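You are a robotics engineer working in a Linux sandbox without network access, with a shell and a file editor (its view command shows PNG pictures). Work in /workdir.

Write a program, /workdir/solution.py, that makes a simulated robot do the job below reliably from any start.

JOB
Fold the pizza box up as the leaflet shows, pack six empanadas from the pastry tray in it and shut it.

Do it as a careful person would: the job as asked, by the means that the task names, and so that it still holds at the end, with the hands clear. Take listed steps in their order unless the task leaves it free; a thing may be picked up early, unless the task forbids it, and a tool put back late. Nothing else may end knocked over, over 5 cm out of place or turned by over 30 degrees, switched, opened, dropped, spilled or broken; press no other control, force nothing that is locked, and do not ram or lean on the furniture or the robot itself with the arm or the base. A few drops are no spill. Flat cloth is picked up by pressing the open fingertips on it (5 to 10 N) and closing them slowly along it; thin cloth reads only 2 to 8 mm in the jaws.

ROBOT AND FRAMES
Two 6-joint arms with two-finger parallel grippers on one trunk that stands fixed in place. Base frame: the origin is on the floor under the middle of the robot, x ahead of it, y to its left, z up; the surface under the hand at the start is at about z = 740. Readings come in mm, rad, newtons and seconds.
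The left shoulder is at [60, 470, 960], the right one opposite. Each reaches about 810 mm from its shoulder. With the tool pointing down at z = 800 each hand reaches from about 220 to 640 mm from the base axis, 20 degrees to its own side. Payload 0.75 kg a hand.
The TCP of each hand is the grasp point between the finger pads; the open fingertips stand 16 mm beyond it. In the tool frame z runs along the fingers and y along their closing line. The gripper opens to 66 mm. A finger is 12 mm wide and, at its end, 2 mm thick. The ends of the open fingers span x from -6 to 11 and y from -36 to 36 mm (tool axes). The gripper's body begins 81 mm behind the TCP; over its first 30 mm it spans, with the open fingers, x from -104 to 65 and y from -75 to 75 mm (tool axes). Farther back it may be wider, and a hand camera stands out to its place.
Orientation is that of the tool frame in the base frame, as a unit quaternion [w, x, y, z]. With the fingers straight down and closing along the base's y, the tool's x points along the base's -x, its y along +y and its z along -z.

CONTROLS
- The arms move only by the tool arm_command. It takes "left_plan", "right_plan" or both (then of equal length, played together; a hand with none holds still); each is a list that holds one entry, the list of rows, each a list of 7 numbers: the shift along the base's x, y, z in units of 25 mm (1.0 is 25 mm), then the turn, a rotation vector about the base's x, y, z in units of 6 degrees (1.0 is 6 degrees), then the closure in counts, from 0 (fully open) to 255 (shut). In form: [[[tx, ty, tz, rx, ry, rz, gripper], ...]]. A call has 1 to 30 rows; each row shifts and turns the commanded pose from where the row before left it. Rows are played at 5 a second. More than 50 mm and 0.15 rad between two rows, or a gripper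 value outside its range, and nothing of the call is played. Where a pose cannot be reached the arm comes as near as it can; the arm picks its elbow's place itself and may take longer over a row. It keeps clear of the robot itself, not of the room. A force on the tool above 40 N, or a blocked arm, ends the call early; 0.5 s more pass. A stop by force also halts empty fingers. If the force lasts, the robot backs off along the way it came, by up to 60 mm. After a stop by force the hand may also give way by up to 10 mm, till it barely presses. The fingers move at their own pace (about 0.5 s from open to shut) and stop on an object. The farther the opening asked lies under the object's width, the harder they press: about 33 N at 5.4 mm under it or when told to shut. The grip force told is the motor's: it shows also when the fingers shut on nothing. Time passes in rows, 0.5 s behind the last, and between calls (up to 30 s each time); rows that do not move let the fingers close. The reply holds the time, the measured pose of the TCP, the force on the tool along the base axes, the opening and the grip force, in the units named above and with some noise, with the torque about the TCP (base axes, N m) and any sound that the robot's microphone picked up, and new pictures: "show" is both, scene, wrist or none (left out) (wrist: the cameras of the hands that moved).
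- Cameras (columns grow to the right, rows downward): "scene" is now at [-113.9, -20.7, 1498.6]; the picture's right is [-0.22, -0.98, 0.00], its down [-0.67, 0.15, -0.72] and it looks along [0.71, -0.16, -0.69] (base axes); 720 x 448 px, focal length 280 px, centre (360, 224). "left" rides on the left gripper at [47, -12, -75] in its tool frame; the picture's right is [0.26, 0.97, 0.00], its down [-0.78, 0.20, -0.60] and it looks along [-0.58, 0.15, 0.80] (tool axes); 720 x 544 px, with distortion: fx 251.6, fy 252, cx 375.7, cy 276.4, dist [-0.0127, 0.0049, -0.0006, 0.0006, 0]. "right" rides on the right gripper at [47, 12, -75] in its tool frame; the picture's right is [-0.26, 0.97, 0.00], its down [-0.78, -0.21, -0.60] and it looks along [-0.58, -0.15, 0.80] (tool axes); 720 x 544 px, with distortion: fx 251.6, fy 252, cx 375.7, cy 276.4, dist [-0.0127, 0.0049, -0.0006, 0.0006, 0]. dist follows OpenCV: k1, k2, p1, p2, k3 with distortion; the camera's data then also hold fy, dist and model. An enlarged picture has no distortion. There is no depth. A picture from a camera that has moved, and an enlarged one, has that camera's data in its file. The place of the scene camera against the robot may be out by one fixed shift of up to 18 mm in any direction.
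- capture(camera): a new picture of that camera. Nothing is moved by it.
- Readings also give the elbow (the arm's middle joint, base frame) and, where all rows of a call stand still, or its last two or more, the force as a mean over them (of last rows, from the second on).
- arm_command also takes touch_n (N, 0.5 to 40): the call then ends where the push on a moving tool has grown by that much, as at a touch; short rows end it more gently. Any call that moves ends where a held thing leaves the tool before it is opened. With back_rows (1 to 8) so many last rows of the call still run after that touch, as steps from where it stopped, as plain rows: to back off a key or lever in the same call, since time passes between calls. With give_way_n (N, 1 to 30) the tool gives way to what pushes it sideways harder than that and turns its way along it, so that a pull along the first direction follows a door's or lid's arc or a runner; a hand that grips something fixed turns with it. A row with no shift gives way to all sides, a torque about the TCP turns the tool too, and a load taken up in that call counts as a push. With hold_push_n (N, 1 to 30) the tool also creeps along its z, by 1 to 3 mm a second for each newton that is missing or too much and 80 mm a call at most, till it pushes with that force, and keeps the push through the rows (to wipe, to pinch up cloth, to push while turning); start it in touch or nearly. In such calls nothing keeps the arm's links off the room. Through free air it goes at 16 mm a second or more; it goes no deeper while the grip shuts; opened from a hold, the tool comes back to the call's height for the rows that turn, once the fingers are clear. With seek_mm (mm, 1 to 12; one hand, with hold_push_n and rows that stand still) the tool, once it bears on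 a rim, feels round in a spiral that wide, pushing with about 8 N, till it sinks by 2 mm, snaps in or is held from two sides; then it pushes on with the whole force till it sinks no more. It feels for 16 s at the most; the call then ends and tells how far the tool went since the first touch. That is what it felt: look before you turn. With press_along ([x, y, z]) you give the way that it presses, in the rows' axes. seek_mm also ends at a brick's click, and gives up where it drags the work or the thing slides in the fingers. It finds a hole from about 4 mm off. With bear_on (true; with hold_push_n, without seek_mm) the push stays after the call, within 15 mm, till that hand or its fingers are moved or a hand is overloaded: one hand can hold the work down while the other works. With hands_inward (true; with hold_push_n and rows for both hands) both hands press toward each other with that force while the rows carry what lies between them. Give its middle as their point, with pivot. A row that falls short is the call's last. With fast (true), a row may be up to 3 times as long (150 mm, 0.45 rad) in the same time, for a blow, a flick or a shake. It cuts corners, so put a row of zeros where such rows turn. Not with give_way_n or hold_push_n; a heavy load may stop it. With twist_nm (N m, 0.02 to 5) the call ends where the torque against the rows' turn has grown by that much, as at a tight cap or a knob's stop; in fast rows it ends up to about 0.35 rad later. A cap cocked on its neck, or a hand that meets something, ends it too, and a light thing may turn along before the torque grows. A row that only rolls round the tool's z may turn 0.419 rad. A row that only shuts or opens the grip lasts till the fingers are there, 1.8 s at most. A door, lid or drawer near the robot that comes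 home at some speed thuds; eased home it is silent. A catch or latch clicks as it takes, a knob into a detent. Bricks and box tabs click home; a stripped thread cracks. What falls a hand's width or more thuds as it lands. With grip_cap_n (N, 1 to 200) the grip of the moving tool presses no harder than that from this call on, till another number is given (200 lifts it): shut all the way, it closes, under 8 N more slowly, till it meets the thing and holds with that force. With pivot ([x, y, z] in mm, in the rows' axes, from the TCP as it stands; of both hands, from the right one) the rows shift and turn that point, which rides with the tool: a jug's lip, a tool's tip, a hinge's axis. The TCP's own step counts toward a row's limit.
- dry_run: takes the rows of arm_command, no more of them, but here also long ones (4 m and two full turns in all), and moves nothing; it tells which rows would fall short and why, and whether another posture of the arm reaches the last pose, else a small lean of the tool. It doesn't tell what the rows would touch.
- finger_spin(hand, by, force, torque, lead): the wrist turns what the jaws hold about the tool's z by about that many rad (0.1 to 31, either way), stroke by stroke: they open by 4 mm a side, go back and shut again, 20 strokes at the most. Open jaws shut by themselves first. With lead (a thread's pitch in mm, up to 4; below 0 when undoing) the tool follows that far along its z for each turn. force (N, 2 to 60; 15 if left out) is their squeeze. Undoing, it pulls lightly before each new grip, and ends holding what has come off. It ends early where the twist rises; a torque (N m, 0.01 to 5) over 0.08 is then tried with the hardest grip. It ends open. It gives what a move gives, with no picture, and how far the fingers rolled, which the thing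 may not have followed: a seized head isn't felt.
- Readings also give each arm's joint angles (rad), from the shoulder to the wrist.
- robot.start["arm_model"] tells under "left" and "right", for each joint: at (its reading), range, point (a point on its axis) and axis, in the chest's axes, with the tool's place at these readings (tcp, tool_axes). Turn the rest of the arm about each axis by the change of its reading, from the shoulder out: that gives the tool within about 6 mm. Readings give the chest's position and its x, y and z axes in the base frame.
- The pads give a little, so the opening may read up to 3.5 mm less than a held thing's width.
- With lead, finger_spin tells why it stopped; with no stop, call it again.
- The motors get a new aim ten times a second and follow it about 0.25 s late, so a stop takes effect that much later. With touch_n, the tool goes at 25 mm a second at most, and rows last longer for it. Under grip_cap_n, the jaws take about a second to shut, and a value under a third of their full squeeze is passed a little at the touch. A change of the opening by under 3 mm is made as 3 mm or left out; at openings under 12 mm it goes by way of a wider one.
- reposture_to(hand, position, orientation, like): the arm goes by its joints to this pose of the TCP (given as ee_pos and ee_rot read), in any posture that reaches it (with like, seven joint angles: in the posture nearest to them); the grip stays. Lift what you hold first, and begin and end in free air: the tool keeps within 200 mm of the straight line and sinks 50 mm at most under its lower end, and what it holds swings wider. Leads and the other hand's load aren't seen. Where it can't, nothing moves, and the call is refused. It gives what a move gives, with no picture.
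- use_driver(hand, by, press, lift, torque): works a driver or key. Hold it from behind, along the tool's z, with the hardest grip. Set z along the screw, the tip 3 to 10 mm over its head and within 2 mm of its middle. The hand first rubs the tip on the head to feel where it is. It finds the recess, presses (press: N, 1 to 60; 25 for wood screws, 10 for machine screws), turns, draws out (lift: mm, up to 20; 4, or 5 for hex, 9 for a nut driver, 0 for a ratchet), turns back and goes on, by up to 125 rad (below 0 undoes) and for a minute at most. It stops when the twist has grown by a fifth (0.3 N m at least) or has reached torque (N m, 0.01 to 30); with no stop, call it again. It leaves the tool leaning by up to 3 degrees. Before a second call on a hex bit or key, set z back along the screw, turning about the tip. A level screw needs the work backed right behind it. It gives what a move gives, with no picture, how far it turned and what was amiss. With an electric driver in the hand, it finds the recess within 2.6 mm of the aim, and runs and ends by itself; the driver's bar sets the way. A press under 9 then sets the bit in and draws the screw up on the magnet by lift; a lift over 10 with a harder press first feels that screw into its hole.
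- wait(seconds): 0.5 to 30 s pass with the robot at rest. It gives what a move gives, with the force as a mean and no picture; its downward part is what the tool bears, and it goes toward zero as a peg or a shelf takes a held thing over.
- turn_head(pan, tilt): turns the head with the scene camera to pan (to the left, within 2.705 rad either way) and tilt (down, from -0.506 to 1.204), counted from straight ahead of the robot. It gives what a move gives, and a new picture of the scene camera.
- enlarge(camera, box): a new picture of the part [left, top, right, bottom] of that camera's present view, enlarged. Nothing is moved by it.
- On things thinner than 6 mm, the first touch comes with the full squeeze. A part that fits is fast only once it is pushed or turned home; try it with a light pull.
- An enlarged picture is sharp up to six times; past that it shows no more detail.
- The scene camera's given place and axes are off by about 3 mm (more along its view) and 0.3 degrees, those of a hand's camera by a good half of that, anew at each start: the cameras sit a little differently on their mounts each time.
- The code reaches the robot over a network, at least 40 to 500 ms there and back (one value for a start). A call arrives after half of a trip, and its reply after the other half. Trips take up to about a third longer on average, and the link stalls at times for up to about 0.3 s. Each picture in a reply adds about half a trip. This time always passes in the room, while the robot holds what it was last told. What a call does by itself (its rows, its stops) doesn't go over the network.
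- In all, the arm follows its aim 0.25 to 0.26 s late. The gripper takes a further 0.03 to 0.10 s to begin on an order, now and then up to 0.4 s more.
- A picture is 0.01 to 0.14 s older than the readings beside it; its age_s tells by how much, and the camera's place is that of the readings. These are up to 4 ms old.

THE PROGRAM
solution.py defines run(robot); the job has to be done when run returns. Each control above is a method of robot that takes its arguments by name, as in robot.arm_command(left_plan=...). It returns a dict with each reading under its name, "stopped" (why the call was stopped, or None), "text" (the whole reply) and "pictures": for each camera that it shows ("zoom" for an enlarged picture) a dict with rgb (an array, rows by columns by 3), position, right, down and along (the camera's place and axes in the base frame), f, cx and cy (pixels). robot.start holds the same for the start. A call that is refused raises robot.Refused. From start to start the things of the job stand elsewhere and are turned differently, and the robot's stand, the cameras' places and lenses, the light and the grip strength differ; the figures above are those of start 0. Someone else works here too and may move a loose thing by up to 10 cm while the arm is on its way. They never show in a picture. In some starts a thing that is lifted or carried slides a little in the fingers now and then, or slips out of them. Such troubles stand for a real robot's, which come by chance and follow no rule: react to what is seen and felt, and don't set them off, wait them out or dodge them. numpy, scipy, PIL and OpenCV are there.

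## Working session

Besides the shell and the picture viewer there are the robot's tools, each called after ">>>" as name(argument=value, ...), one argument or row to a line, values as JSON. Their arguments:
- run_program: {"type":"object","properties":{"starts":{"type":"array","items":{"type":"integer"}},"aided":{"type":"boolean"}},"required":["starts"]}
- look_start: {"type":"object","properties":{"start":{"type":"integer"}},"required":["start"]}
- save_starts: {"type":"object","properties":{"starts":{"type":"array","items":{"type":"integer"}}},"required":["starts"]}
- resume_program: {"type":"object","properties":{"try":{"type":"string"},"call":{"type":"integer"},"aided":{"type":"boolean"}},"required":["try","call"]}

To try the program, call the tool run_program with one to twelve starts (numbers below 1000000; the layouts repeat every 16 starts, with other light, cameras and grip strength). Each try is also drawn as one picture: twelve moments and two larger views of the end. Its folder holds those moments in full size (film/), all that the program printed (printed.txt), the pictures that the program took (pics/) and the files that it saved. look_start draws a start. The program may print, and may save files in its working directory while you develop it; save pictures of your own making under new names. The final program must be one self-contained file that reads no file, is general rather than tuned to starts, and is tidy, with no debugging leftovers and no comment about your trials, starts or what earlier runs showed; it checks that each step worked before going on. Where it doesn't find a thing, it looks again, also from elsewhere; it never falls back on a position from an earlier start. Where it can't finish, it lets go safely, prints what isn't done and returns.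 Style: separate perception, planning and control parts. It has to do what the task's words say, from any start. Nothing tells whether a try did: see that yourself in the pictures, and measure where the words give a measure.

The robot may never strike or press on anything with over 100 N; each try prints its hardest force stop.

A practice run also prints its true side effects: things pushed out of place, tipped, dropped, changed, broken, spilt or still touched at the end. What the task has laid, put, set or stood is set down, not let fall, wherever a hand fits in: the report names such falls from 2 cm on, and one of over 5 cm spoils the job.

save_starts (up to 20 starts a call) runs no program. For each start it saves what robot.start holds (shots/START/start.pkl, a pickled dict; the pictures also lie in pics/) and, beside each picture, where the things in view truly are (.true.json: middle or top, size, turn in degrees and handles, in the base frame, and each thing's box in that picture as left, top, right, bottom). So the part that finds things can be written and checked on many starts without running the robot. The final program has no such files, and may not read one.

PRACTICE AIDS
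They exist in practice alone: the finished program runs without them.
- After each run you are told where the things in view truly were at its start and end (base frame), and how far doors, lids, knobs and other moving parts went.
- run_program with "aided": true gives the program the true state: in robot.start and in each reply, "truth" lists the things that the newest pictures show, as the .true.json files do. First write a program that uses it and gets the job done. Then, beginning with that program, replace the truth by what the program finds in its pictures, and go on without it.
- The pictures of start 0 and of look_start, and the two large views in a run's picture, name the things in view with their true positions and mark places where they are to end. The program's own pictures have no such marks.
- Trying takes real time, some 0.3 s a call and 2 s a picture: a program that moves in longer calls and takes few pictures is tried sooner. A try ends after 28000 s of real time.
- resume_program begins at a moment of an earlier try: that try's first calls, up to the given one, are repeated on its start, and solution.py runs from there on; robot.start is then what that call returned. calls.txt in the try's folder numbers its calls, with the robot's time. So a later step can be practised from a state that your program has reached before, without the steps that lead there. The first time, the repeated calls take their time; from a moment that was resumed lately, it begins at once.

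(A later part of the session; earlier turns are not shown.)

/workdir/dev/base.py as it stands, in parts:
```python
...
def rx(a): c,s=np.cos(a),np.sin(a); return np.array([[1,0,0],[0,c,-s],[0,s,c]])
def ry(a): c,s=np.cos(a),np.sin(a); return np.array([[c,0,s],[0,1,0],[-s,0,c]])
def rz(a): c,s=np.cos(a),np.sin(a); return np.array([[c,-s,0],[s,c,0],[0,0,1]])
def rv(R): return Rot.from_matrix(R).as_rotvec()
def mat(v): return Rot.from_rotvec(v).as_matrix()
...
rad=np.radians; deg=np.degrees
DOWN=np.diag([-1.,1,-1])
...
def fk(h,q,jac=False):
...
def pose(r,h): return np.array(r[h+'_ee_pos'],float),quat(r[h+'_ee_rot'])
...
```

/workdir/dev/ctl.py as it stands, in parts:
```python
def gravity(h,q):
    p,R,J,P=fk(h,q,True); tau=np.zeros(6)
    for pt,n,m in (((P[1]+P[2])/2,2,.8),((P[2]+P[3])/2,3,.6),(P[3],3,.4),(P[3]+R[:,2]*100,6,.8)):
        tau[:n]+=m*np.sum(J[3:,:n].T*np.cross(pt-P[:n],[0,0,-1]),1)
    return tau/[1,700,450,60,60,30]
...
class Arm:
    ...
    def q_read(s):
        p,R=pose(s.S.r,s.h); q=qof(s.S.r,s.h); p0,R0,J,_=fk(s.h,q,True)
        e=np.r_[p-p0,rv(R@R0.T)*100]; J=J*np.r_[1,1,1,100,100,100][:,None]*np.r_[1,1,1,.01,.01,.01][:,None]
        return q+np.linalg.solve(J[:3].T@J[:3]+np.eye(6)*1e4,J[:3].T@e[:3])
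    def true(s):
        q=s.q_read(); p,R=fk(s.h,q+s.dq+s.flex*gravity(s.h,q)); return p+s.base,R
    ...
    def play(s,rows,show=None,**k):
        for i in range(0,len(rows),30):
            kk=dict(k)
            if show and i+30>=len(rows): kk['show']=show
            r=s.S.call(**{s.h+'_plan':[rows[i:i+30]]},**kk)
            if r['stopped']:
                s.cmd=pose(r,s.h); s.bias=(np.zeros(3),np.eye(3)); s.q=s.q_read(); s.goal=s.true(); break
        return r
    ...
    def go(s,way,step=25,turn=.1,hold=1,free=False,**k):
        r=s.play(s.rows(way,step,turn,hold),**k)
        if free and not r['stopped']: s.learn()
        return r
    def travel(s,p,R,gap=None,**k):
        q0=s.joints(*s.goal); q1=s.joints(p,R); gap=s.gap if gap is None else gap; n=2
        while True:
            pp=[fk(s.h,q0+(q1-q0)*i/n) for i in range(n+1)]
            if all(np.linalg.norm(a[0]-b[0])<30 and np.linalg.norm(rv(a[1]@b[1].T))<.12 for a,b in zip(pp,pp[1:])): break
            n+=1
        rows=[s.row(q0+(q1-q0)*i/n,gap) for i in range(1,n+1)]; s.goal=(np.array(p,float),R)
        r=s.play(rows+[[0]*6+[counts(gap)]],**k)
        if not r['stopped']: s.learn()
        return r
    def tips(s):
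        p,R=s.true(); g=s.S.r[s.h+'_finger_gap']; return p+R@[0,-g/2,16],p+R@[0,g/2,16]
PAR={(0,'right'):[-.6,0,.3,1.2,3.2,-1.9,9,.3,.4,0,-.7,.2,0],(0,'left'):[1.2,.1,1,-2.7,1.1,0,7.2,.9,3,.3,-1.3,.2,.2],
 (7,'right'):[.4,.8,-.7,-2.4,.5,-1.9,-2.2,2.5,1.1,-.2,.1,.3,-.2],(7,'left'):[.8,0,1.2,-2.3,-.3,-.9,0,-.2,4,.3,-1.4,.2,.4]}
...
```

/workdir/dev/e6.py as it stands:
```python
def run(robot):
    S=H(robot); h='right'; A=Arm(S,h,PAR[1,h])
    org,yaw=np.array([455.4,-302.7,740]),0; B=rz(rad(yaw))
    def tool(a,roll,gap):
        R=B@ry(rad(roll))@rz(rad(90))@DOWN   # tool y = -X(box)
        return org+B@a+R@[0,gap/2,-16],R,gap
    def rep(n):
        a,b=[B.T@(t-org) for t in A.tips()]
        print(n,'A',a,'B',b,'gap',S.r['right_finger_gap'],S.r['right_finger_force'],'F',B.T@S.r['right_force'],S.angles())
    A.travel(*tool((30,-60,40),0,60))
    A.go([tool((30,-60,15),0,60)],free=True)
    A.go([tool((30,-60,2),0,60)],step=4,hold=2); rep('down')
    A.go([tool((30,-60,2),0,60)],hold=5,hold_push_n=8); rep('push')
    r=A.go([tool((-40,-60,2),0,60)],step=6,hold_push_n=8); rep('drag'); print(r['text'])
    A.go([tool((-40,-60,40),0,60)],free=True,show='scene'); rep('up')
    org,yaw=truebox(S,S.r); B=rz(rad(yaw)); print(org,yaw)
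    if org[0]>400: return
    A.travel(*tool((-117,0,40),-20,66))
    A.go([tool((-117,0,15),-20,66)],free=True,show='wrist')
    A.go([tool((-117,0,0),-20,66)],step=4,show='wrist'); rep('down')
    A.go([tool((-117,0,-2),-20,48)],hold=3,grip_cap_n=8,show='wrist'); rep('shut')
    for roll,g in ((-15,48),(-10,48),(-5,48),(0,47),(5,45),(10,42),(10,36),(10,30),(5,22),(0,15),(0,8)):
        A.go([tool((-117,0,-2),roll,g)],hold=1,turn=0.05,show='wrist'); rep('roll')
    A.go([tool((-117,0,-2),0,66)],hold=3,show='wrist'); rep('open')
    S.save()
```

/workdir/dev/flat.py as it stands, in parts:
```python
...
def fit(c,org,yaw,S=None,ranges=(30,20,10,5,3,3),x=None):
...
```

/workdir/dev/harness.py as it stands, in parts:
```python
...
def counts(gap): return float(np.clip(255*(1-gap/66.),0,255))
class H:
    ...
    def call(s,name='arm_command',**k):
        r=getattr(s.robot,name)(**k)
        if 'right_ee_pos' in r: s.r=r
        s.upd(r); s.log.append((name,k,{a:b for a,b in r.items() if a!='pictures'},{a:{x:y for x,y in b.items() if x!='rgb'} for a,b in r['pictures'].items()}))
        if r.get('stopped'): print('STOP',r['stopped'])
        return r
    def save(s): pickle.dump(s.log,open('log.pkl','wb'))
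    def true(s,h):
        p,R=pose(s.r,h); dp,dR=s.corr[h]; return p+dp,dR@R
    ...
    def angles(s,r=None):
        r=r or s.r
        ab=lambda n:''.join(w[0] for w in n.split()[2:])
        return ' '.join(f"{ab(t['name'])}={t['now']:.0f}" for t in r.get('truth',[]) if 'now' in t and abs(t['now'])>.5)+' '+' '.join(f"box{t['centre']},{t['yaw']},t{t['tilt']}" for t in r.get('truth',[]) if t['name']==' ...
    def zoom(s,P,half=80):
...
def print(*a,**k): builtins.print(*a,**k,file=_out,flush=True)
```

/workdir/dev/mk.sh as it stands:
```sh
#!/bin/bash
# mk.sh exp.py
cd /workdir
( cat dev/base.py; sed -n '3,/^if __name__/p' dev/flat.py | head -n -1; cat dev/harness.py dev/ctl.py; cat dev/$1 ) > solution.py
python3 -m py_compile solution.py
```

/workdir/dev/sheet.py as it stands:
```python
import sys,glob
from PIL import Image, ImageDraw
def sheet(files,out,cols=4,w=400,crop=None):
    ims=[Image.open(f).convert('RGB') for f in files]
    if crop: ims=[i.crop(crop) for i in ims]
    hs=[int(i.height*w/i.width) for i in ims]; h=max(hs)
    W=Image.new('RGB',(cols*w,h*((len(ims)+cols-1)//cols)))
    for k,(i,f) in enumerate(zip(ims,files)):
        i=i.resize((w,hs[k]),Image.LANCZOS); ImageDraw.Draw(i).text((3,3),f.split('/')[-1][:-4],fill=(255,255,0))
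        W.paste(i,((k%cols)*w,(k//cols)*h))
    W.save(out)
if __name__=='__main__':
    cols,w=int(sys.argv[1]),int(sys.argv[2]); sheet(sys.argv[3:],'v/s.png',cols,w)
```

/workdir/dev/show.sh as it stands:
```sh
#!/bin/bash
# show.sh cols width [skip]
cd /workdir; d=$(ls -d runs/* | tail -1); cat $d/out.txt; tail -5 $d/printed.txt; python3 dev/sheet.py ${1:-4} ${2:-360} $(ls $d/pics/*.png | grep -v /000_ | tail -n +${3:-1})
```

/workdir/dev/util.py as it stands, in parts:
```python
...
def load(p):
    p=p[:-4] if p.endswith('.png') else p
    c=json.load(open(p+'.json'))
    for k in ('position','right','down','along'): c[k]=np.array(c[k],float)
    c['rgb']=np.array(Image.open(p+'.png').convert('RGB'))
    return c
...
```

```bash
cd /workdir; bash dev/show.sh 4 360
```

```text
down A [ 28.36 -60.67   2.58] B [-31.64 -60.84   2.83] gap 60.0 0.1 F [ 0.7 -0.3  1.2]  box[456.0, -303.0, 741.0],-180.0,t0
push A [ 29.25 -60.57   1.79] B [-31.25 -60.8    1.86] gap 60.5 1.7 F [-1.5 -0.8 12.3]  box[456.0, -303.0, 741.0],-180.0,t0
drag A [-27.96 -56.62   4.49] B [-86.68 -56.84   1.55] gap 58.8 0.0 F [ 9.7 -0.2 11. ]  box[411.0, -299.0, 741.0],-180.0,t0
time_s: 12.0
left_ee_pos: [388.3, 154.7, 982.6]
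left_ee_rot: [-0.005, 0.001, 1.0, 0.005]
left_force: [-1.3, 1.5, -0.9]
left_ft_torque: [-0.09, -0.08, 0.02]
left_finger_gap: 66.0
left_finger_force: 0.0
left_joint angles: [0.764, 0.356, 0.0, 1.34, 0.0, 1.459, 0.763]
left_elbow: [175.9, 359.0, 1220.1]
right_ee_pos: [400.3, -357.7, 759.9]
right_ee_rot: [-0.005, 0.728, -0.686, 0.015]
right_force: [9.7, -0.2, 11.0]
right_ft_torque: [-0.14, 0.38, 0.08]
right_finger_gap: 58.8
right_finger_force: 0.0
right_joint angles: [0.332, 0.442, 0.0, 2.091, -0.042, 0.585, -1.265]
right_elbow: [231.9, -411.0, 1206.0]
right joints allow a turn about the tool's z of: [4.189, -1.745]
chest position: [0.1, 0.1, 960.0]
chest axes: [[1.0, 0.0, 0.0], [0.0, 1.0, -0.0002], [0.0, 0.0002, 1.0]]
head pan, tilt: [-0.262, 0.96]
up A [-41.29 -58.98  28.03] B [-101.29  -58.69   27.93] gap 60.0 0.1 F [ 1.1  0.  -2.6]  box[408.0, -299.0, 741.0],-180.0,t0
[ 408.4 -298.8  740. ] 0.3671871660819411
```

View /workdir/v/s.png

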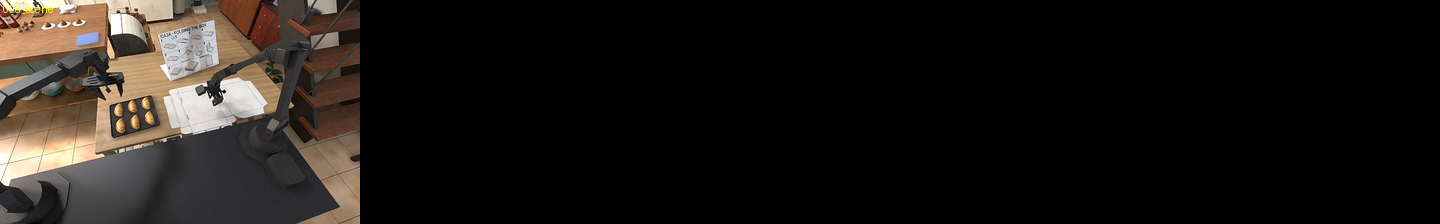

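```bash
cd /workdir; python3 - <<'E'
s=open('dev/e6.py').read()
s=s.replace("""    r=A.go([tool((-40,-60,2),0,60)],step=6,hold_push_n=8); rep('drag'); print(r['text'])
    A.go([tool((-40,-60,40),0,60)],free=True,show='scene'); rep('up')
""","""    r=A.go([tool((-70,-60,2),0,60)],step=6,hold_push_n=5); rep('drag')
    A.go([tool((-60,-60,50),0,60)],free=True,show='scene'); rep('up')
""")
open('dev/e6.py','w').write(s)
E
bash dev/mk.sh e6.py
```

```text
(no output)
```

>>> run_program(
  starts=[1],
  aided=true,
)

```text
start 1: the program ran to its end; ended at 39 s after 22 calls; force stops 0; side effects: none; picture: runs/014_start1/film.png
truly, at the start (base frame, mm): pizza box middle [456.0, -303.0, 741.0], turned -180.0 degrees; empanada middle [372.0, 192.0, 758.0], turned 6.0 degrees; pizza box inside top [456.0, -304.0, 743.0], turned -180.0 degrees; empanada middle [377.0, 109.0, 758.0], turned 2.0 degrees; empanada middle [498.0, 33.0, 758.0], turned 1.0 degrees; empanada middle [488.0, 199.0, 758.0], turned 0.0 degrees; empanada middle [493.0, 116.0, 758.0], turned 7.0 degrees; empanada middle [382.0, 26.0, 758.0], turned 8.0 degrees; pastry tray middle [435.0, 113.0, 746.0], turned 4.0 degrees; pizza box right front ear middle [304.0, -165.0, 741.0], turned to 0.0 degrees (shut 90.0, open 0.0); pizza box wall top middle [455.0, -139.0, 741.0], turned to -0.0 degrees (shut 90.0, open 0.0); pizza box inner wall middle [455.0, -111.0, 741.0], turned to 0.0 degrees (shut 90.0, open 0.0); pizza box front wall middle [455.0, -166.0, 741.0], turned to -0.0 degrees (shut 90.0, open 0.0); pizza box right side middle [304.0, -303.0, 741.0], turned to 0.0 degrees (shut 90.0, open 0.0); pizza box left front ear middle [606.0, -165.0, 741.0], turned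 to 0.0 degrees (shut 90.0, open 0.0); pizza box right back ear middle [305.0, -439.0, 741.0], turned to 0.0 degrees (shut 90.0, open 0.0)
truly, at the end (base frame, mm): pizza box middle [385.0, -299.0, 741.0], turned -180.0 degrees; empanada middle [372.0, 192.0, 758.0], turned 6.0 degrees; pizza box inside top [385.0, -301.0, 743.0], turned -180.0 degrees; empanada middle [377.0, 109.0, 758.0], turned 2.0 degrees; empanada middle [498.0, 33.0, 758.0], turned 1.0 degrees; empanada middle [488.0, 199.0, 758.0], turned 0.0 degrees; empanada middle [493.0, 116.0, 758.0], turned 7.0 degrees; empanada middle [382.0, 26.0, 758.0], turned 8.0 degrees; pizza box right side middle [234.0, -300.0, 742.0], turned to 0.0 degrees (shut 90.0, open 0.0); pizza box right back ear middle [235.0, -436.0, 742.0], turned to 0.3 degrees (shut 90.0, open 0.0); pizza box right front ear middle [233.0, -162.0, 742.0], turned to 0.0 degrees (shut 90.0, open 0.0); pizza box back wall middle [386.0, -435.0, 742.0], turned to 0.0 degrees (shut 90.0, open 0.0); pizza box front wall middle [384.0, -163.0, 742.0], turned to 0.0 degrees (shut 90.0, open 0.0); pizza box wall top middle [384.0, -135.0, 742.0], turned to 0.0 degrees (shut 90.0, open 0.0); pizza box inner wall middle [384.0, -108.0, 742.0], turned to 0.0 degrees (shut 90.0, open 0.0); pastry tray middle [435.0, 113.0, 746.0], turned 4.0 degrees
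truly, parts that move: pizza box right front ear turns from 90 (shut) to 0 (open) degrees: 0 at the start, 0 to 0 on the way, 0 at the end; pizza box wall top turns from 90 (shut) to 0 (open) degrees: -0 at the start, -0 to -0 on the way, 0 at the end; pizza box inner wall turns from 90 (shut) to 0 (open) degrees: 0 at the start, 0 to 0 on the way, 0 at the end; pizza box front wall turns from 90 (shut) to 0 (open) degrees: -0 at the start, -0 to -0 on the way, 0 at the end; pizza box right side turns from 90 (shut) to 0 (open) degrees: 0 at the start, 0 to 0 on the way, 0 at the end; pizza box left front ear turns from 90 (shut) to 0 (open) degrees: 0 at the start, 0 to 0 on the way, 0 at the end; pizza box right back ear turns from 90 (shut) to 0 (open) degrees: 0 at the start, 0 to 0.3 on the way, 0.3 at the end; pizza box back wall turns from 90 (shut) to 0 (open) degrees: -0 at the start, -0 to -0 on the way, 0 at the end
```

```bash
cd /workdir; bash dev/show.sh 4 360
```

```text
down A [ 29.28 -60.22   3.37] B [-30.72 -60.3    3.33] gap 60.0 0.0 F [1.5 0.4 1.3]  box[456.0, -303.0, 741.0],-180.0,t0
push A [ 29.75 -60.3    1.87] B [-30.75 -60.48   1.69] gap 60.5 0.2 F [-2.1 -0.5 12.3]  box[456.0, -303.0, 741.0],-180.0,t0
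drag A [-60.67 -57.06   3.92] B [-119.62  -57.15    1.52] gap 59.0 0.0 F [ 8.7 -0.4  9.5]  box[386.0, -299.0, 741.0],-180.0,t0
up A [-62.11 -59.96  42.33] B [-122.11  -60.46   42.19] gap 60.0 0.1 F [-0.4  0.2 -2.8]  box[385.0, -299.0, 741.0],-180.0,t0
[ 385.2 -299.   740. ] 0.47863556977372945
down A [-88.34  -9.6   42.61] B [-150.72   -8.38   21.09] gap 66.0 0.0 F [ 4.31  1.66 -0.9 ]  box[385.0, -299.0, 741.0],-180.0,t0
shut A [-90.62 -14.68  40.37] B [-136.06  -13.84   24.93] gap 48.0 0.0 F [-0.5  0.  -3.5]  box[385.0, -299.0, 741.0],-180.0,t0
roll A [-89.48 -12.73  44.8 ] B [-135.95  -11.6    32.84] gap 48.0 0.0 F [-0.41 -0.8  -4.3 ]  box[385.0, -299.0, 741.0],-180.0,t0
roll A [-92.08 -15.01  45.51] B [-139.47  -13.87   38.  ] gap 48.0 0.0 F [-2.41 -1.58 -3.5 ]  box[385.0, -299.0, 741.0],-180.0,t0
roll A [-91.91 -12.99  48.68] B [-139.77  -12.01   45.27] gap 48.0 0.1 F [-2.62 -2.48  0.2 ]  box[385.0, -299.0, 741.0],-180.0,t0
roll A [-95.62 -15.79  43.86] B [-143.59  -14.91   45.34] gap 48.0 0.0 F [-2.92 -2.38  1.1 ]  box[385.0, -299.0, 741.0],-180.0,t0
roll A [-96.42 -15.2   45.86] B [-141.13  -14.42   50.92] gap 45.0 0.0 F [-4.42 -1.96  1.  ]  box[385.0, -299.0, 741.0],-180.0,t0
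roll A [-96.06 -16.76  44.81] B [-137.15  -16.04   53.49] gap 42.0 0.2 F [-3.11 -1.47  0.4 ]  box[385.0, -299.0, 741.0],-180.0,t0
roll A [-96.28 -15.89  46.11] B [-132.03  -15.48   53.48] gap 36.5 0.1 F [-4.22 -2.06  0.2 ]  box[385.0, -299.0, 741.0],-180.0,t0
roll A [-95.58 -16.47  46.13] B [-125.45  -16.16   52.29] gap 30.5 0.0 F [-3.31 -1.67  0.7 ]  box[385.0, -299.0, 741.0],-180.0,t0
roll A [-95.8  -15.61  45.61] B [-117.14  -15.24   48.24] gap 21.5 0.1 F [ 3.82  1.97 -1.6 ]  box[385.0, -299.0, 741.0],-180.0,t0
roll A [-95.61 -15.5   45.44] B [-111.1   -15.22   45.93] gap 15.5 0.1 F [ 3.12  2.07 -2.1 ]  box[385.0, -299.0, 741.0],-180.0,t0
roll A [-95.63 -15.95  45.26] B [-104.43  -15.85   45.51] gap 8.8 0.0 F [-2.92 -2.08  0.4 ]  box[385.0, -299.0, 741.0],-180.0,t0
open A [-94.37 -16.66  43.28] B [-160.34  -15.94   45.22] gap 66.0 0.1 F [ 3.12  1.97 -2.2 ]  box[385.0, -299.0, 741.0],-180.0,t0
```

View /workdir/v/s.png

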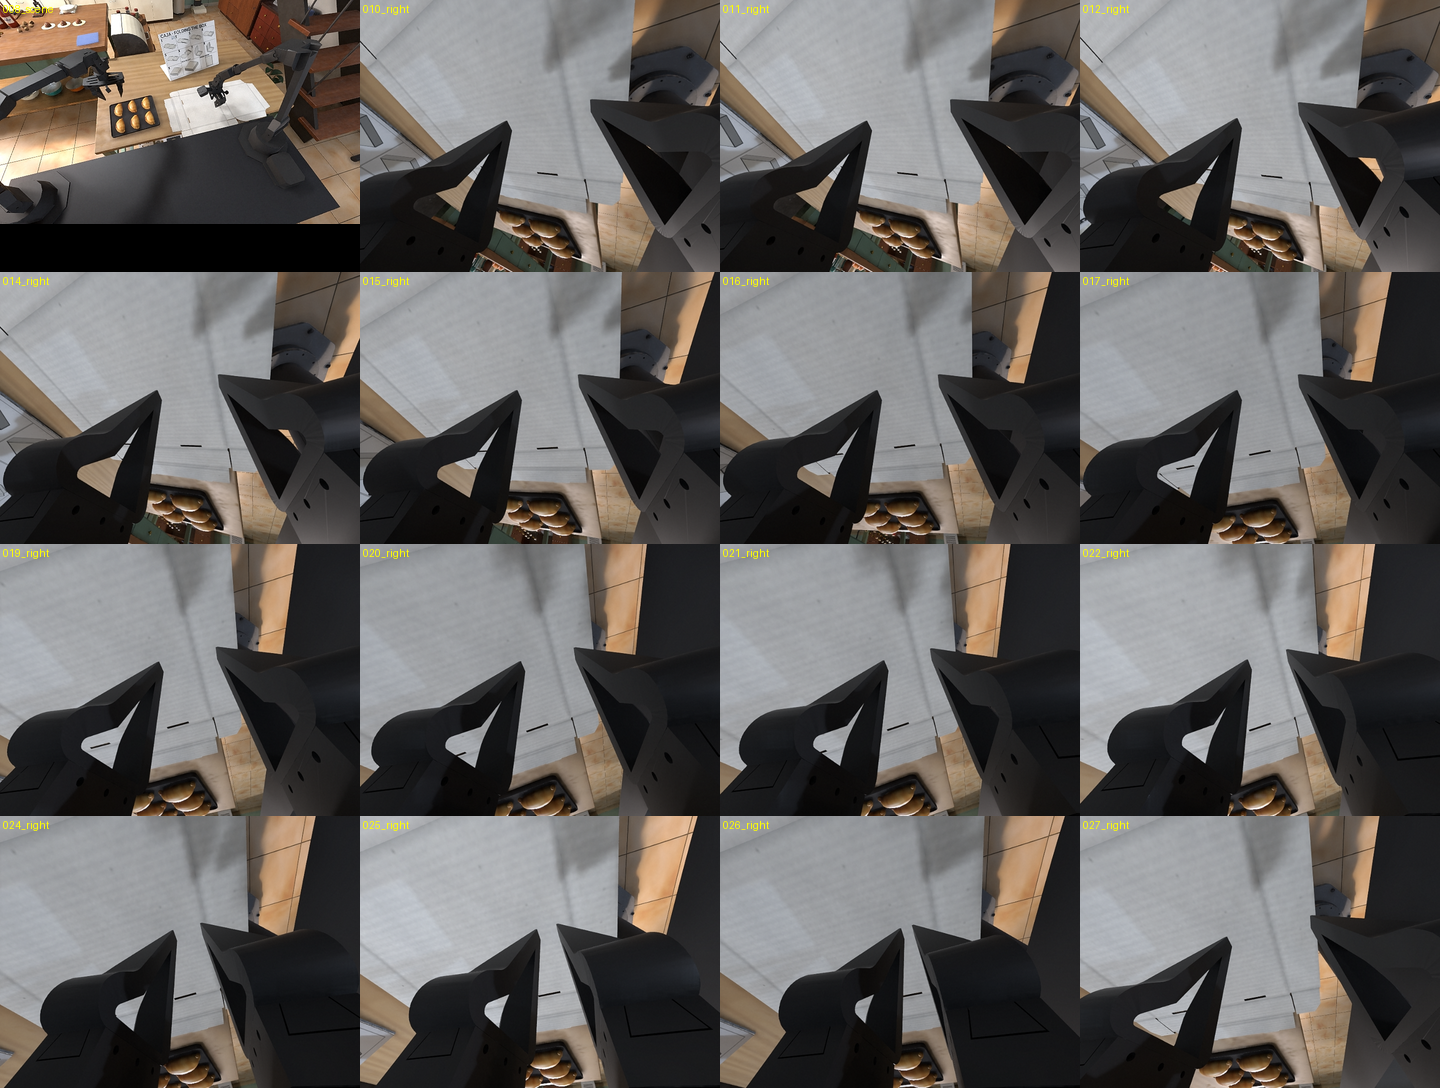

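```bash
cd /workdir; python3 - <<'E'
import pickle
L=pickle.load(open('runs/014_start1/log.pkl','rb'))
for i,(n,k,r,p) in enumerate(L):
    t=[l for l in r['text'].split('\n') if not any(l.startswith(s) for s in ('left','chest','head','right_f','right_el','right joints','time','right_ee_rot'))]
    print(i,n,t)
    if i>10:break
E
```

```text
0 arm_command ['right_ee_pos: [457.8, -362.3, 792.5]', 'right_joint angles: [0.279, 0.501, 0.0, 1.81, -0.042, 0.86, -1.316]']
1 arm_command ['right_ee_pos: [457.2, -361.5, 773.0]', 'right_joint angles: [0.279, 0.546, 0.0, 1.815, -0.037, 0.812, -1.318]']
2 arm_command ['right_ee_pos: [456.6, -361.5, 760.3]', 'right_mean force: [1.09, 0.32, 1.58]', 'right_joint angles: [0.279, 0.574, 0.0, 1.819, -0.037, 0.778, -1.319]']
3 arm_command ['right_ee_pos: [456.8, -361.6, 758.7]', 'right_mean force: [-2.13, -0.93, 12.17]', 'right_joint angles: [0.279, 0.576, 0.0, 1.82, -0.037, 0.771, -1.321]']
4 arm_command ['right_ee_pos: [368.2, -358.0, 759.7]', 'right_joint angles: [0.358, 0.386, 0.0, 2.208, -0.031, 0.532, -1.246]']
5 arm_command ['right_ee_pos: [366.1, -362.2, 799.4]', 'right_joint angles: [0.351, 0.281, 0.0, 2.176, -0.035, 0.71, -1.255]']
6 arm_command ['right_ee_pos: [271.6, -305.8, 790.2]', 'right_joint angles: [0.902, 0.143, 0.0, 2.557, -0.888, 0.428, 0.115]', "right hand out of reach, approached as far as the arm can: row 7 (row 7: the arm would meet the robot's body; short by 27.0 mm and 0.07 rad)"]
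7 arm_command ['right_ee_pos: [271.0, -305.3, 790.1]', 'right_joint angles: [0.906, 0.143, 0.0, 2.559, -0.888, 0.428, 0.117]', "right hand out of reach, approached as far as the arm can: row 1 (row 1: the arm would meet the robot's body; short by 43.0 mm and 0.087 rad)"]
8 arm_command ['right_ee_pos: [271.0, -305.3, 790.1]', 'right_joint angles: [0.906, 0.143, 0.0, 2.559, -0.888, 0.428, 0.117]', "right hand out of reach, approached as far as the arm can: row 1 (row 1: the arm would meet the robot's body; short by 42.0 mm and 0.087 rad)"]
9 arm_command ['right_ee_pos: [277.1, -310.7, 790.9]', 'right_mean force: [-0.16, 0.35, -2.71]', 'right_joint angles: [0.871, 0.143, 0.0, 2.552, -0.869, 0.428, 0.063]']
10 arm_command ['right_ee_pos: [276.8, -310.0, 796.6]', 'right_joint angles: [0.82, 0.122, 0.0, 2.508, -0.588, 0.466, -0.258]']
11 arm_command ['right_ee_pos: [273.8, -312.9, 799.5]', 'right_joint angles: [0.771, 0.122, 0.0, 2.463, -0.361, 0.541, -0.524]']
```

View /workdir/runs/014_start1/film.png

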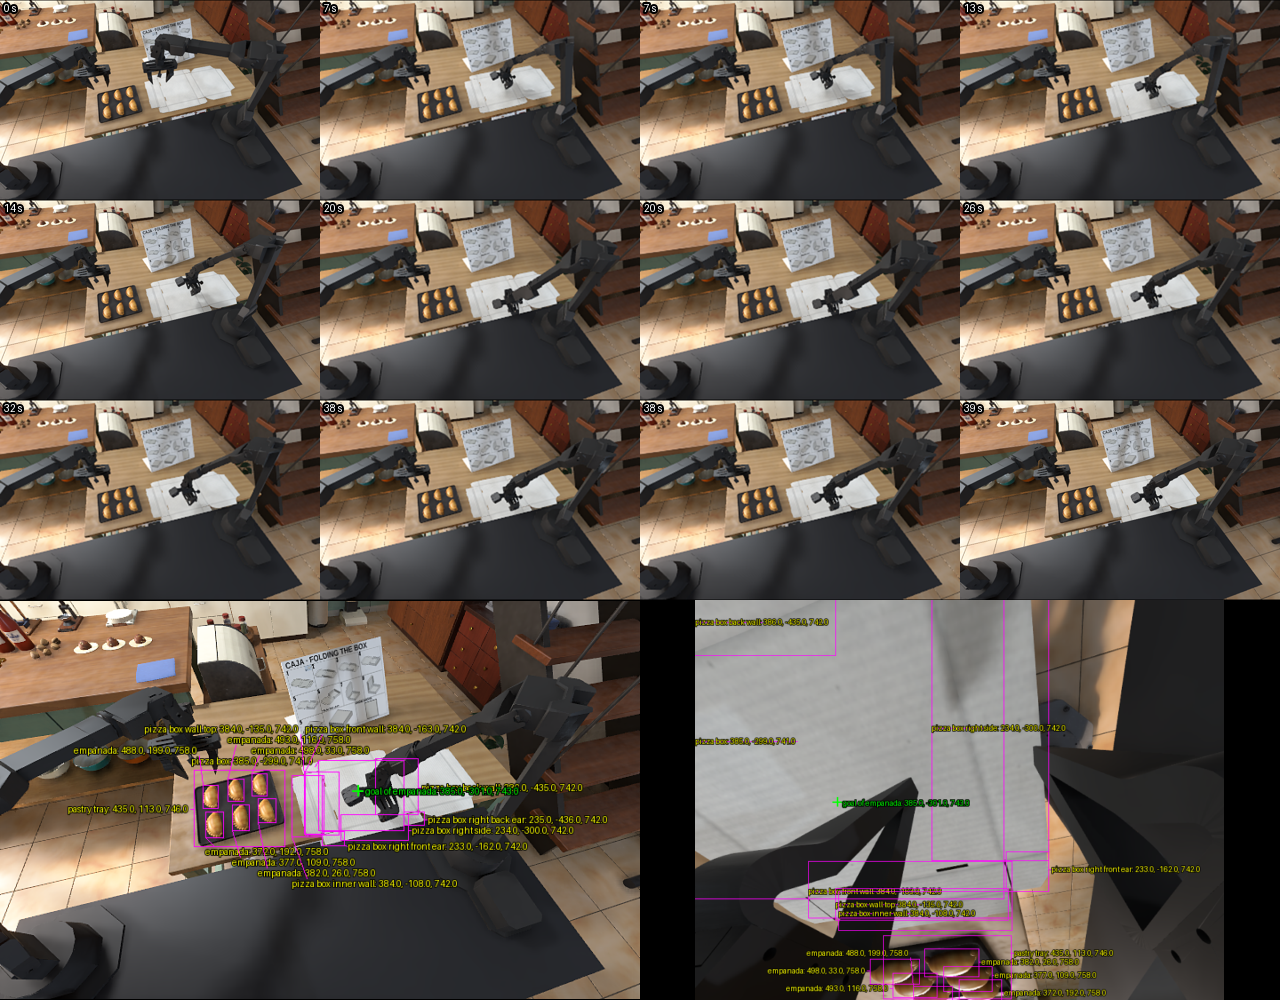

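```bash
cd /workdir; cat dev/c4.py; cat > dev/e7.py <<'E'
def run(robot):
    S=H(robot); h='right'; A=Arm(S,h,PAR[1,h])
    A.travel(np.array([450,-300,850.]),DOWN)
    p0,R0=A.cmd; out=[]
    def dry(pts):
        rows=[];p,R=p0,R0
        for q,Q in pts:
            rows.append([*map(float,(q-p)/25),*map(float,deg(rv(Q@R.T))/6),0]); p,R=q,Q
        return robot.dry_run(right_plan=[rows])
    first=True
    for y in (-150,-300,-450,-600):
      for z in (756,850):
        for yaw,tilt in ((0,0),(90,0),(-90,0),(90,-20),(90,-40),(90,20),(0,-30),(0,30)):
            R=ry(rad(tilt))@rz(rad(yaw))@DOWN
            xs=np.arange(440,140,-12.)
            r=dry([(np.array([x,y,z],float),R) for x in xs])
            if first: print({k:v for k,v in r.items()}); first=False
            out.append((y,z,yaw,tilt,xs,r['text']))
    pickle.dump(out,open('dry.pkl','wb'))
E
bash dev/mk.sh e7.py
```

```text
from c2 import *
for s in POSE:
  for h in ('right','left'):
    L=[d for d in pickle.load(open(f'runs/006_start{s}/data.pkl','rb')) if d['h']==h]
    A=[];y=[];jj=[]
    for a,d in zip(L,L[1:]):
        qc=ik(h,*d['cmd']); dq=qc-ik(h,*a['cmd']); q=qof(d['r'],h); G=gravt(h,q); tau=(G[0]*.8+G[1]*.6+G[2]*.4+G[3]*.8)/np.array([1,700,450,60,60,30])
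        p,R,J,P=fk(h,q,True); Ji=np.linalg.inv(J)
        for i in range(6):
            if abs(dq[i])<.08: continue
            row=np.zeros(24); row[i]=-np.sign(dq[i]); row[6+i]=-np.sign(dq[i])*abs(tau[i]); row[12+i]=tau[i]; row[18:21]=deg(Ji[i,:3]); row[21:]=Ji[i,3:]@R
            A.append(row); y.append(deg(q-qc)[i]); jj.append(i)
    A=np.array(A);y=np.array(y);jj=np.array(jj)
    x=np.linalg.solve(A.T@A+1e-4*np.eye(24),A.T@y); r=y-A@x
    print(s,h[0],'lag',x[:6],'lag*tau',x[7:11],'sag',x[13:17],'off',x[18:],'res',np.array([r[jj==i].std() for i in range(6)]))
```

>>> run_program(
  starts=[1],
)

```text
start 1: the program ran to its end; ended at 19 s after 65 calls; force stops 0; side effects: none; picture: runs/015_start1/film.png
truly, at the start (base frame, mm): pizza box middle [456.0, -303.0, 741.0], turned -180.0 degrees; empanada middle [372.0, 192.0, 758.0], turned 6.0 degrees; pizza box inside top [456.0, -304.0, 743.0], turned -180.0 degrees; empanada middle [377.0, 109.0, 758.0], turned 2.0 degrees; empanada middle [498.0, 33.0, 758.0], turned 1.0 degrees; empanada middle [488.0, 199.0, 758.0], turned 0.0 degrees; empanada middle [493.0, 116.0, 758.0], turned 7.0 degrees; empanada middle [382.0, 26.0, 758.0], turned 8.0 degrees; pastry tray middle [435.0, 113.0, 746.0], turned 4.0 degrees; pizza box right front ear middle [304.0, -165.0, 741.0], turned to 0.0 degrees (shut 90.0, open 0.0); pizza box wall top middle [455.0, -139.0, 741.0], turned to -0.0 degrees (shut 90.0, open 0.0); pizza box inner wall middle [455.0, -111.0, 741.0], turned to 0.0 degrees (shut 90.0, open 0.0); pizza box front wall middle [455.0, -166.0, 741.0], turned to -0.0 degrees (shut 90.0, open 0.0); pizza box right side middle [304.0, -303.0, 741.0], turned to 0.0 degrees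 (shut 90.0, open 0.0); pizza box left front ear middle [606.0, -165.0, 741.0], turned to 0.0 degrees (shut 90.0, open 0.0); pizza box right back ear middle [305.0, -439.0, 741.0], turned to 0.0 degrees (shut 90.0, open 0.0)
truly, at the end (base frame, mm): pizza box middle [456.0, -303.0, 741.0], turned -180.0 degrees; empanada middle [372.0, 192.0, 758.0], turned 6.0 degrees; pizza box inside top [456.0, -304.0, 743.0], turned -180.0 degrees; empanada middle [377.0, 109.0, 758.0], turned 2.0 degrees; empanada middle [498.0, 33.0, 758.0], turned 1.0 degrees; empanada middle [488.0, 199.0, 758.0], turned 0.0 degrees; empanada middle [493.0, 116.0, 758.0], turned 7.0 degrees; empanada middle [382.0, 26.0, 758.0], turned 8.0 degrees; pizza box front wall middle [455.0, -166.0, 741.0], turned to -0.0 degrees (shut 90.0, open 0.0); pizza box back wall middle [456.0, -439.0, 741.0], turned to -0.0 degrees (shut 90.0, open 0.0); pizza box right side middle [304.0, -303.0, 741.0], turned to 0.0 degrees (shut 90.0, open 0.0); pizza box left side middle [607.0, -303.0, 741.0], turned to 0.0 degrees (shut 90.0, open 0.0); pizza box wall top middle [455.0, -139.0, 741.0], turned to -0.0 degrees (shut 90.0, open 0.0); pizza box inner wall middle [455.0, -111.0, 741.0], turned to 0.0 degrees (shut 90.0, open 0.0); pizza box right front ear middle [304.0, -165.0, 741.0], turned to 0.0 degrees (shut 90.0, open 0.0); pizza box right back ear middle [305.0, -439.0, 741.0], turned to 0.0 degrees (shut 90.0, open 0.0)
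truly, parts that move: pizza box right front ear turns from 90 (shut) to 0 (open) degrees: 0 at the start, 0 to 0 on the way, 0 at the end; pizza box wall top turns from 90 (shut) to 0 (open) degrees: -0 at the start, -0 to -0 on the way, -0 at the end; pizza box inner wall turns from 90 (shut) to 0 (open) degrees: 0 at the start, 0 to 0 on the way, 0 at the end; pizza box front wall turns from 90 (shut) to 0 (open) degrees: -0 at the start, -0 to -0 on the way, -0 at the end; pizza box right side turns from 90 (shut) to 0 (open) degrees: 0 at the start, 0 to 0 on the way, 0 at the end; pizza box left front ear turns from 90 (shut) to 0 (open) degrees: 0 at the start, 0 to 0 on the way, 0 at the end; pizza box right back ear turns from 90 (shut) to 0 (open) degrees: 0 at the start, 0 to 0 on the way, 0 at the end; pizza box back wall turns from 90 (shut) to 0 (open) degrees: -0 at the start, -0 to -0 on the way, -0 at the end
```

```bash
cd /workdir; d=$(ls -d runs/* | tail -1); cut -c1-1500 $d/out.txt; python3 - $d <<'E'
import pickle,sys
for o in pickle.load(open(sys.argv[1]+'/dry.pkl','rb'))[:6]: print(o[:4],o[5][:500])
E
```

```text
{'stopped': None, 'text': "right hand would fall short: row 18, 19, 20, 21, 22, 23, 24, 25 (row 18: the arm would meet the robot's body; short by 4.0 mm and 0.0 rad; no clear posture reaches the last pose from here)", 'right hand would fall short': "row 18, 19, 20, 21, 22, 23, 24, 25 (row 18: the arm would meet the robot's body; short by 4.0 mm and 0.0 rad; no clear posture reaches the last pose from here)", 'pictures': {}}
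(-150, 756, 0, 0) right hand would fall short: row 18, 19, 20, 21, 22, 23, 24, 25 (row 18: the arm would meet the robot's body; short by 4.0 mm and 0.0 rad; no clear posture reaches the last pose from here)
(-150, 756, 90, 0) right hand would fall short: row 17, 18, 19, 20, 21, 22, 23, 24, 25 (row 17: the arm would meet the robot's body; short by 7.0 mm and 0.0 rad; no clear posture reaches the last pose from here)
(-150, 756, -90, 0) right hand would fall short: row 17, 18, 19, 20, 21, 22, 23, 24, 25 (row 17: the arm would meet the robot's body; short by 7.0 mm and 0.0 rad; no clear posture reaches the last pose from here)
(-150, 756, 90, -20) right hand would fall short: row 15, 16, 17, 18, 19, 20, 21, 22, 23, 24, 25 (row 15: the arm would meet the robot's body; short by 10.0 mm and 0.0 rad; no clear posture reaches the last pose from here)
(-150, 756, 90, -40) right hand would fall short: row 13, 14, 15, 16, 17, 18, 19, 20, 21, 22, 23, 24, 25 (row 13: the arm would meet the robot's body; short by 3.0 mm and 0.0 rad; no clear posture reaches the last pose from here)
(-150, 756, 90, 20) right hand would fall short: row 20, 21, 22, 23, 24, 25 (row 20: the arm would meet the robot's body; short by 9.0 mm and 0.0 rad; no clear posture reaches the last pose from here)
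```

```bash
cd /workdir; python3 - <<'E'
import pickle,sys,re
T={}
for o in pickle.load(open('runs/015_start1/dry.pkl','rb')):
    m=re.search(r'\(row (\d+): ([^;]*); short by ([\d.]+) mm',o[5])
    T.setdefault(o[:2],[]).append(f"{o[4][int(m[1])-1]+float(m[3]):.0f}{'' if 'body' in m[2] else '*'}" if m else '-')
print('(0,0),(90,0),(-90,0),(90,-20),(90,-40),(90,20),(0,-30),(0,30)')
for k,v in T.items(): print(k,v)
E
cat dev/c2.py
```

```text
(0,0),(90,0),(-90,0),(90,-20),(90,-40),(90,20),(0,-30),(0,30)
(-150, 756) ['240', '255', '255', '282', '299', '221', '276', '185']
(-150, 850) ['188', '214', '214', '218', '240', '-', '180', '186']
(-300, 756) ['241', '255', '255', '282', '299', '221', '276', '185']
(-300, 850) ['189', '214', '214', '218', '240', '-', '180', '186']
(-450, 756) ['240', '255', '255', '388*', '304', '221', '470*', '185']
(-450, 850) ['188', '222', '221', '256', '289', '210', '259', '186']
(-600, 756) ['241', '255', '255', '375*', '503*', '221', '274', '185']
(-600, 850) ['188', '214', '214', '218', '499*', '-', '201', '188']
from flat import *
import sys
POSE={0:((444.9,-273),21.24),1:((455.4,-302.7),-.02),7:((409,-211.1),-7.78),14:((383.2,-276.4),-6.83)}
def gravt(h,q):
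    p,R,J,P=fk(h,q,True)
    # unit moments of point masses: mid forearm, wrist, hand
    out=[]
    for pt,n in (((P[1]+P[2])/2,2),((P[2]+P[3])/2,3),(P[3],3),(P[3]+R[:,2]*100,6),(P[3]+R[:,2]*100+R[:,0]*50,6)):
        t=np.array([np.dot(J[3:,i],np.cross(pt-P[i],[0,0,-1])) if i<n else 0 for i in range(6)]); out.append(t)
    return np.array(out)
D={}
for s in POSE:
    for d in pickle.load(open(f'runs/006_start{s}/data.pkl','rb')):
        h=d['h']; c=d['c']; x=d['x']
        if np.median(abs(d['res']))>.35 or len(d['res'])<110: continue
        p,R=pose(d['r'],h); pt=c['position']+x[:3]+mat(x[3:])@(p-c['position']); Rt=mat(x[3:])@R
        Rz=rz(rad(POSE[s][1]-d['yaw'])); pt=Rz@(pt-d['org'])+[*POSE[s][0],740]; Rt=Rz@Rt
        q=ik(h,p,R)
        D.setdefault((s,h),[]).append(dict(q=q,e=np.r_[pt-p,rv(Rt@R.T)],qc=ik(h,*d['cmd']),p=p,R=R))
def basis(h,q,which):
    p,R,J,P=fk(h,q,True); G=gravt(h,q); cols={}
    cols['dq']=J*rad(1)
    cols['base']=np.vstack([np.eye(3),np.zeros((3,3))])
    cols['brot']=np.array([np.r_[np.cross(a,p-P[0]),a] for a in np.eye(3)[:2]]).T*rad(1)
    cols['tool']=np.vstack([R,np.zeros((3,3))])
    cols['trot']=np.vstack([np.zeros((3,2)),R[:,:2]])*rad(1)
    tau=G[0]*.8+G[1]*.6+G[2]*.4+G[3]*.8
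    cols['flex']=(J*tau)[:,1:5]*rad(1)/np.array([700,450,60,60])
    cols['back']=(J*np.tanh(tau/5))[:,3:5]*rad(1)
    u=rz(SIGN[h]*q[0]); cols['radial']=np.vstack([u[:,:2],np.zeros((3,2))])
    cols['len']=np.vstack([np.c_[(P[2]-P[1])/306,(P[3]-P[2])/300],np.zeros((3,2))])
    cols['gain']=J*(q-[.4,.3,1.8,0,1.1,0])*rad(1)
    return np.hstack([cols[k] for k in which]),[(k,cols[k].shape[1]) for k in which]
Wt=np.r_[1,1,1,200,200,200.]
if __name__=='__main__':
  for which in sys.argv[1:]:
    which=which.split(','); print(which)
    for (s,h),L in D.items():
        A=np.vstack([basis(h,d['q'],which)[0]*Wt[:,None] for d in L]); y=np.hstack([d['e']*Wt for d in L]); w=np.ones(len(y))
        for it in range(8):
            x=np.linalg.solve(A.T@(A*w[:,None])+np.eye(A.shape[1])*.005,A.T@(w*y)); r=y-A@x
            w=np.repeat(1/(1+(np.linalg.norm(r.reshape(-1,6),axis=1)/3)**2),6)
        r=r.reshape(-1,6); i=0; txt=''
        for k,n in basis(h,L[0]['q'],which)[1]: txt+=f' {k}{np.round(x[i:i+n],1)}'; i+=n
        print(s,h[0],len(L),'mad',np.median(abs(r),0).round(1),txt if len(sys.argv)<3 else '')
```

```bash
cd /workdir; cat >> dev/ctl.py <<'E'
def calibrate(A,org,yaw,views=None):
    S=A.S; h=A.h; B=rz(rad(yaw)); L=[]
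    views=views or [((20,40,170),0,0,0),((0,60,130),0,-20,70),((60,-60,150),15,10,-60),((-20,-100,150),-15,0,40),((80,60,140),0,25,0),((0,0,200),20,0,-30)]
    for a,tx,ty,tz in views:
        R=rx(rad(tx))@ry(rad(ty))@rz(rad(tz))@DOWN
        c=A.travel(org+B@a,R,hold=2,show='wrist')['pictures'][h]
        p,R=pose(S.r,h); pt,Rt=A.true(); dR=Rt@R.T
        x0=np.r_[pt+dR@(c['position']-p)-c['position'],rv(dR)]
        x,res,*_=fit(c,org,yaw,x=x0)
        pt=c['position']+x[:3]+mat(x[3:])@(p-c['position']); Rt=mat(x[3:])@R
        if np.median(abs(res))<.4 and len(res)>90: L.append((A.q_read(),pt,Rt))
        def f(z):
            out=[]
            for q,pt,Rt in L:
                p,R=fk(h,q+rad(z[:6])+rad(np.r_[0,z[9:13],0])*gravity(h,q))
                out+=[p+z[6:9]+R@z[13:16]-pt,200*rv(R@Rt.T)]
            return np.r_[np.concatenate(out),z/np.r_[1,1,1,3,3,3,8,8,4,.3,1,.3,.3,1.5,1.5,2.5]*.7]
        z=least_squares(f,np.zeros(16),loss='soft_l1').x
        A.dq=rad(z[:6]); A.base=z[6:9]; A.flex=rad(np.r_[0,z[9:13],0]); A.goal=fk(h,A.q+A.dq+A.flex*gravity(h,A.q)); A.goal=(A.goal[0]+A.base,A.goal[1])
    print('cal',len(L),z,'rms',np.sqrt(np.mean(f(z)[:-16]**2)).round(2))
E
python3 - <<'E'
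s=open('/workdir/dev/ctl.py').read()
s=s.replace("def travel(s,p,R,gap=None,**k):","def travel(s,p,R,gap=None,hold=1,**k):").replace("r=s.play(rows+[[0]*6+[counts(gap)]],**k)","r=s.play(rows+[[0]*6+[counts(gap)]]*hold,**k)")
open('/workdir/dev/ctl.py','w').write(s)
s=open('/workdir/dev/harness.py').read()
s=s.replace("        if r.get('stopped'): print('STOP',r['stopped'])","        if r.get('stopped'): print('STOP',r['stopped'])\n        for l in r['text'].split('\\n'):\n            if 'out of reach' in l or 'sound' in l: print('   !!',l)")
s=s.replace("""{t['now']:.0f}" for""","""{t['now']:.1f}" for""")
open('/workdir/dev/harness.py','w').write(s)
E
cat > dev/e8.py <<'E'
def run(robot):
    S=H(robot); h='right'; A=Arm(S,h,np.zeros(13))
    org,yaw=np.array([472.5,-325.5,740]),11.1; B=rz(rad(yaw))
    calibrate(A,org,yaw)
    def tool(a,roll,gap):
        R=B@ry(rad(roll))@rz(rad(90))@DOWN   # tool y = -X(box)
        return org+B@a+R@[0,gap/2,-16],R,gap
    def rep(n):
        a,b=[B.T@(t-org) for t in A.tips()]
        print(n,'A',a,'B',b,'gap',S.r['right_finger_gap'],S.r['right_finger_force'],'F',B.T@S.r['right_force'],S.angles())
    Y=85
    A.travel(*tool((-118,Y,50),-15,66))
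    A.go([tool((-118,Y,25),-15,66)],free=True,show='wrist'); rep('above')
    A.go([tool((-118,Y,0),-15,66)],step=4,show='wrist',touch_n=12); rep('down')
    if S.r['stopped']: print('touch')
    A.go([tool((-118,Y,-2),-15,55)],hold=3,grip_cap_n=8,show='wrist'); rep('shut')
    for roll,g in ((-10,54),(-5,53),(0,52),(5,50),(10,47),(15,44),(20,42),(22,38),(22,34),(22,30),(20,26),(15,22)):
        A.go([tool((-118,Y,-2),roll,g)],hold=1,turn=0.05,show='wrist'); rep('roll')
    A.go([tool((-118,Y,-2),10,66)],hold=3,show='wrist'); rep('open')
    S.save()
E
bash dev/mk.sh e8.py
```

```text
(no output)
```

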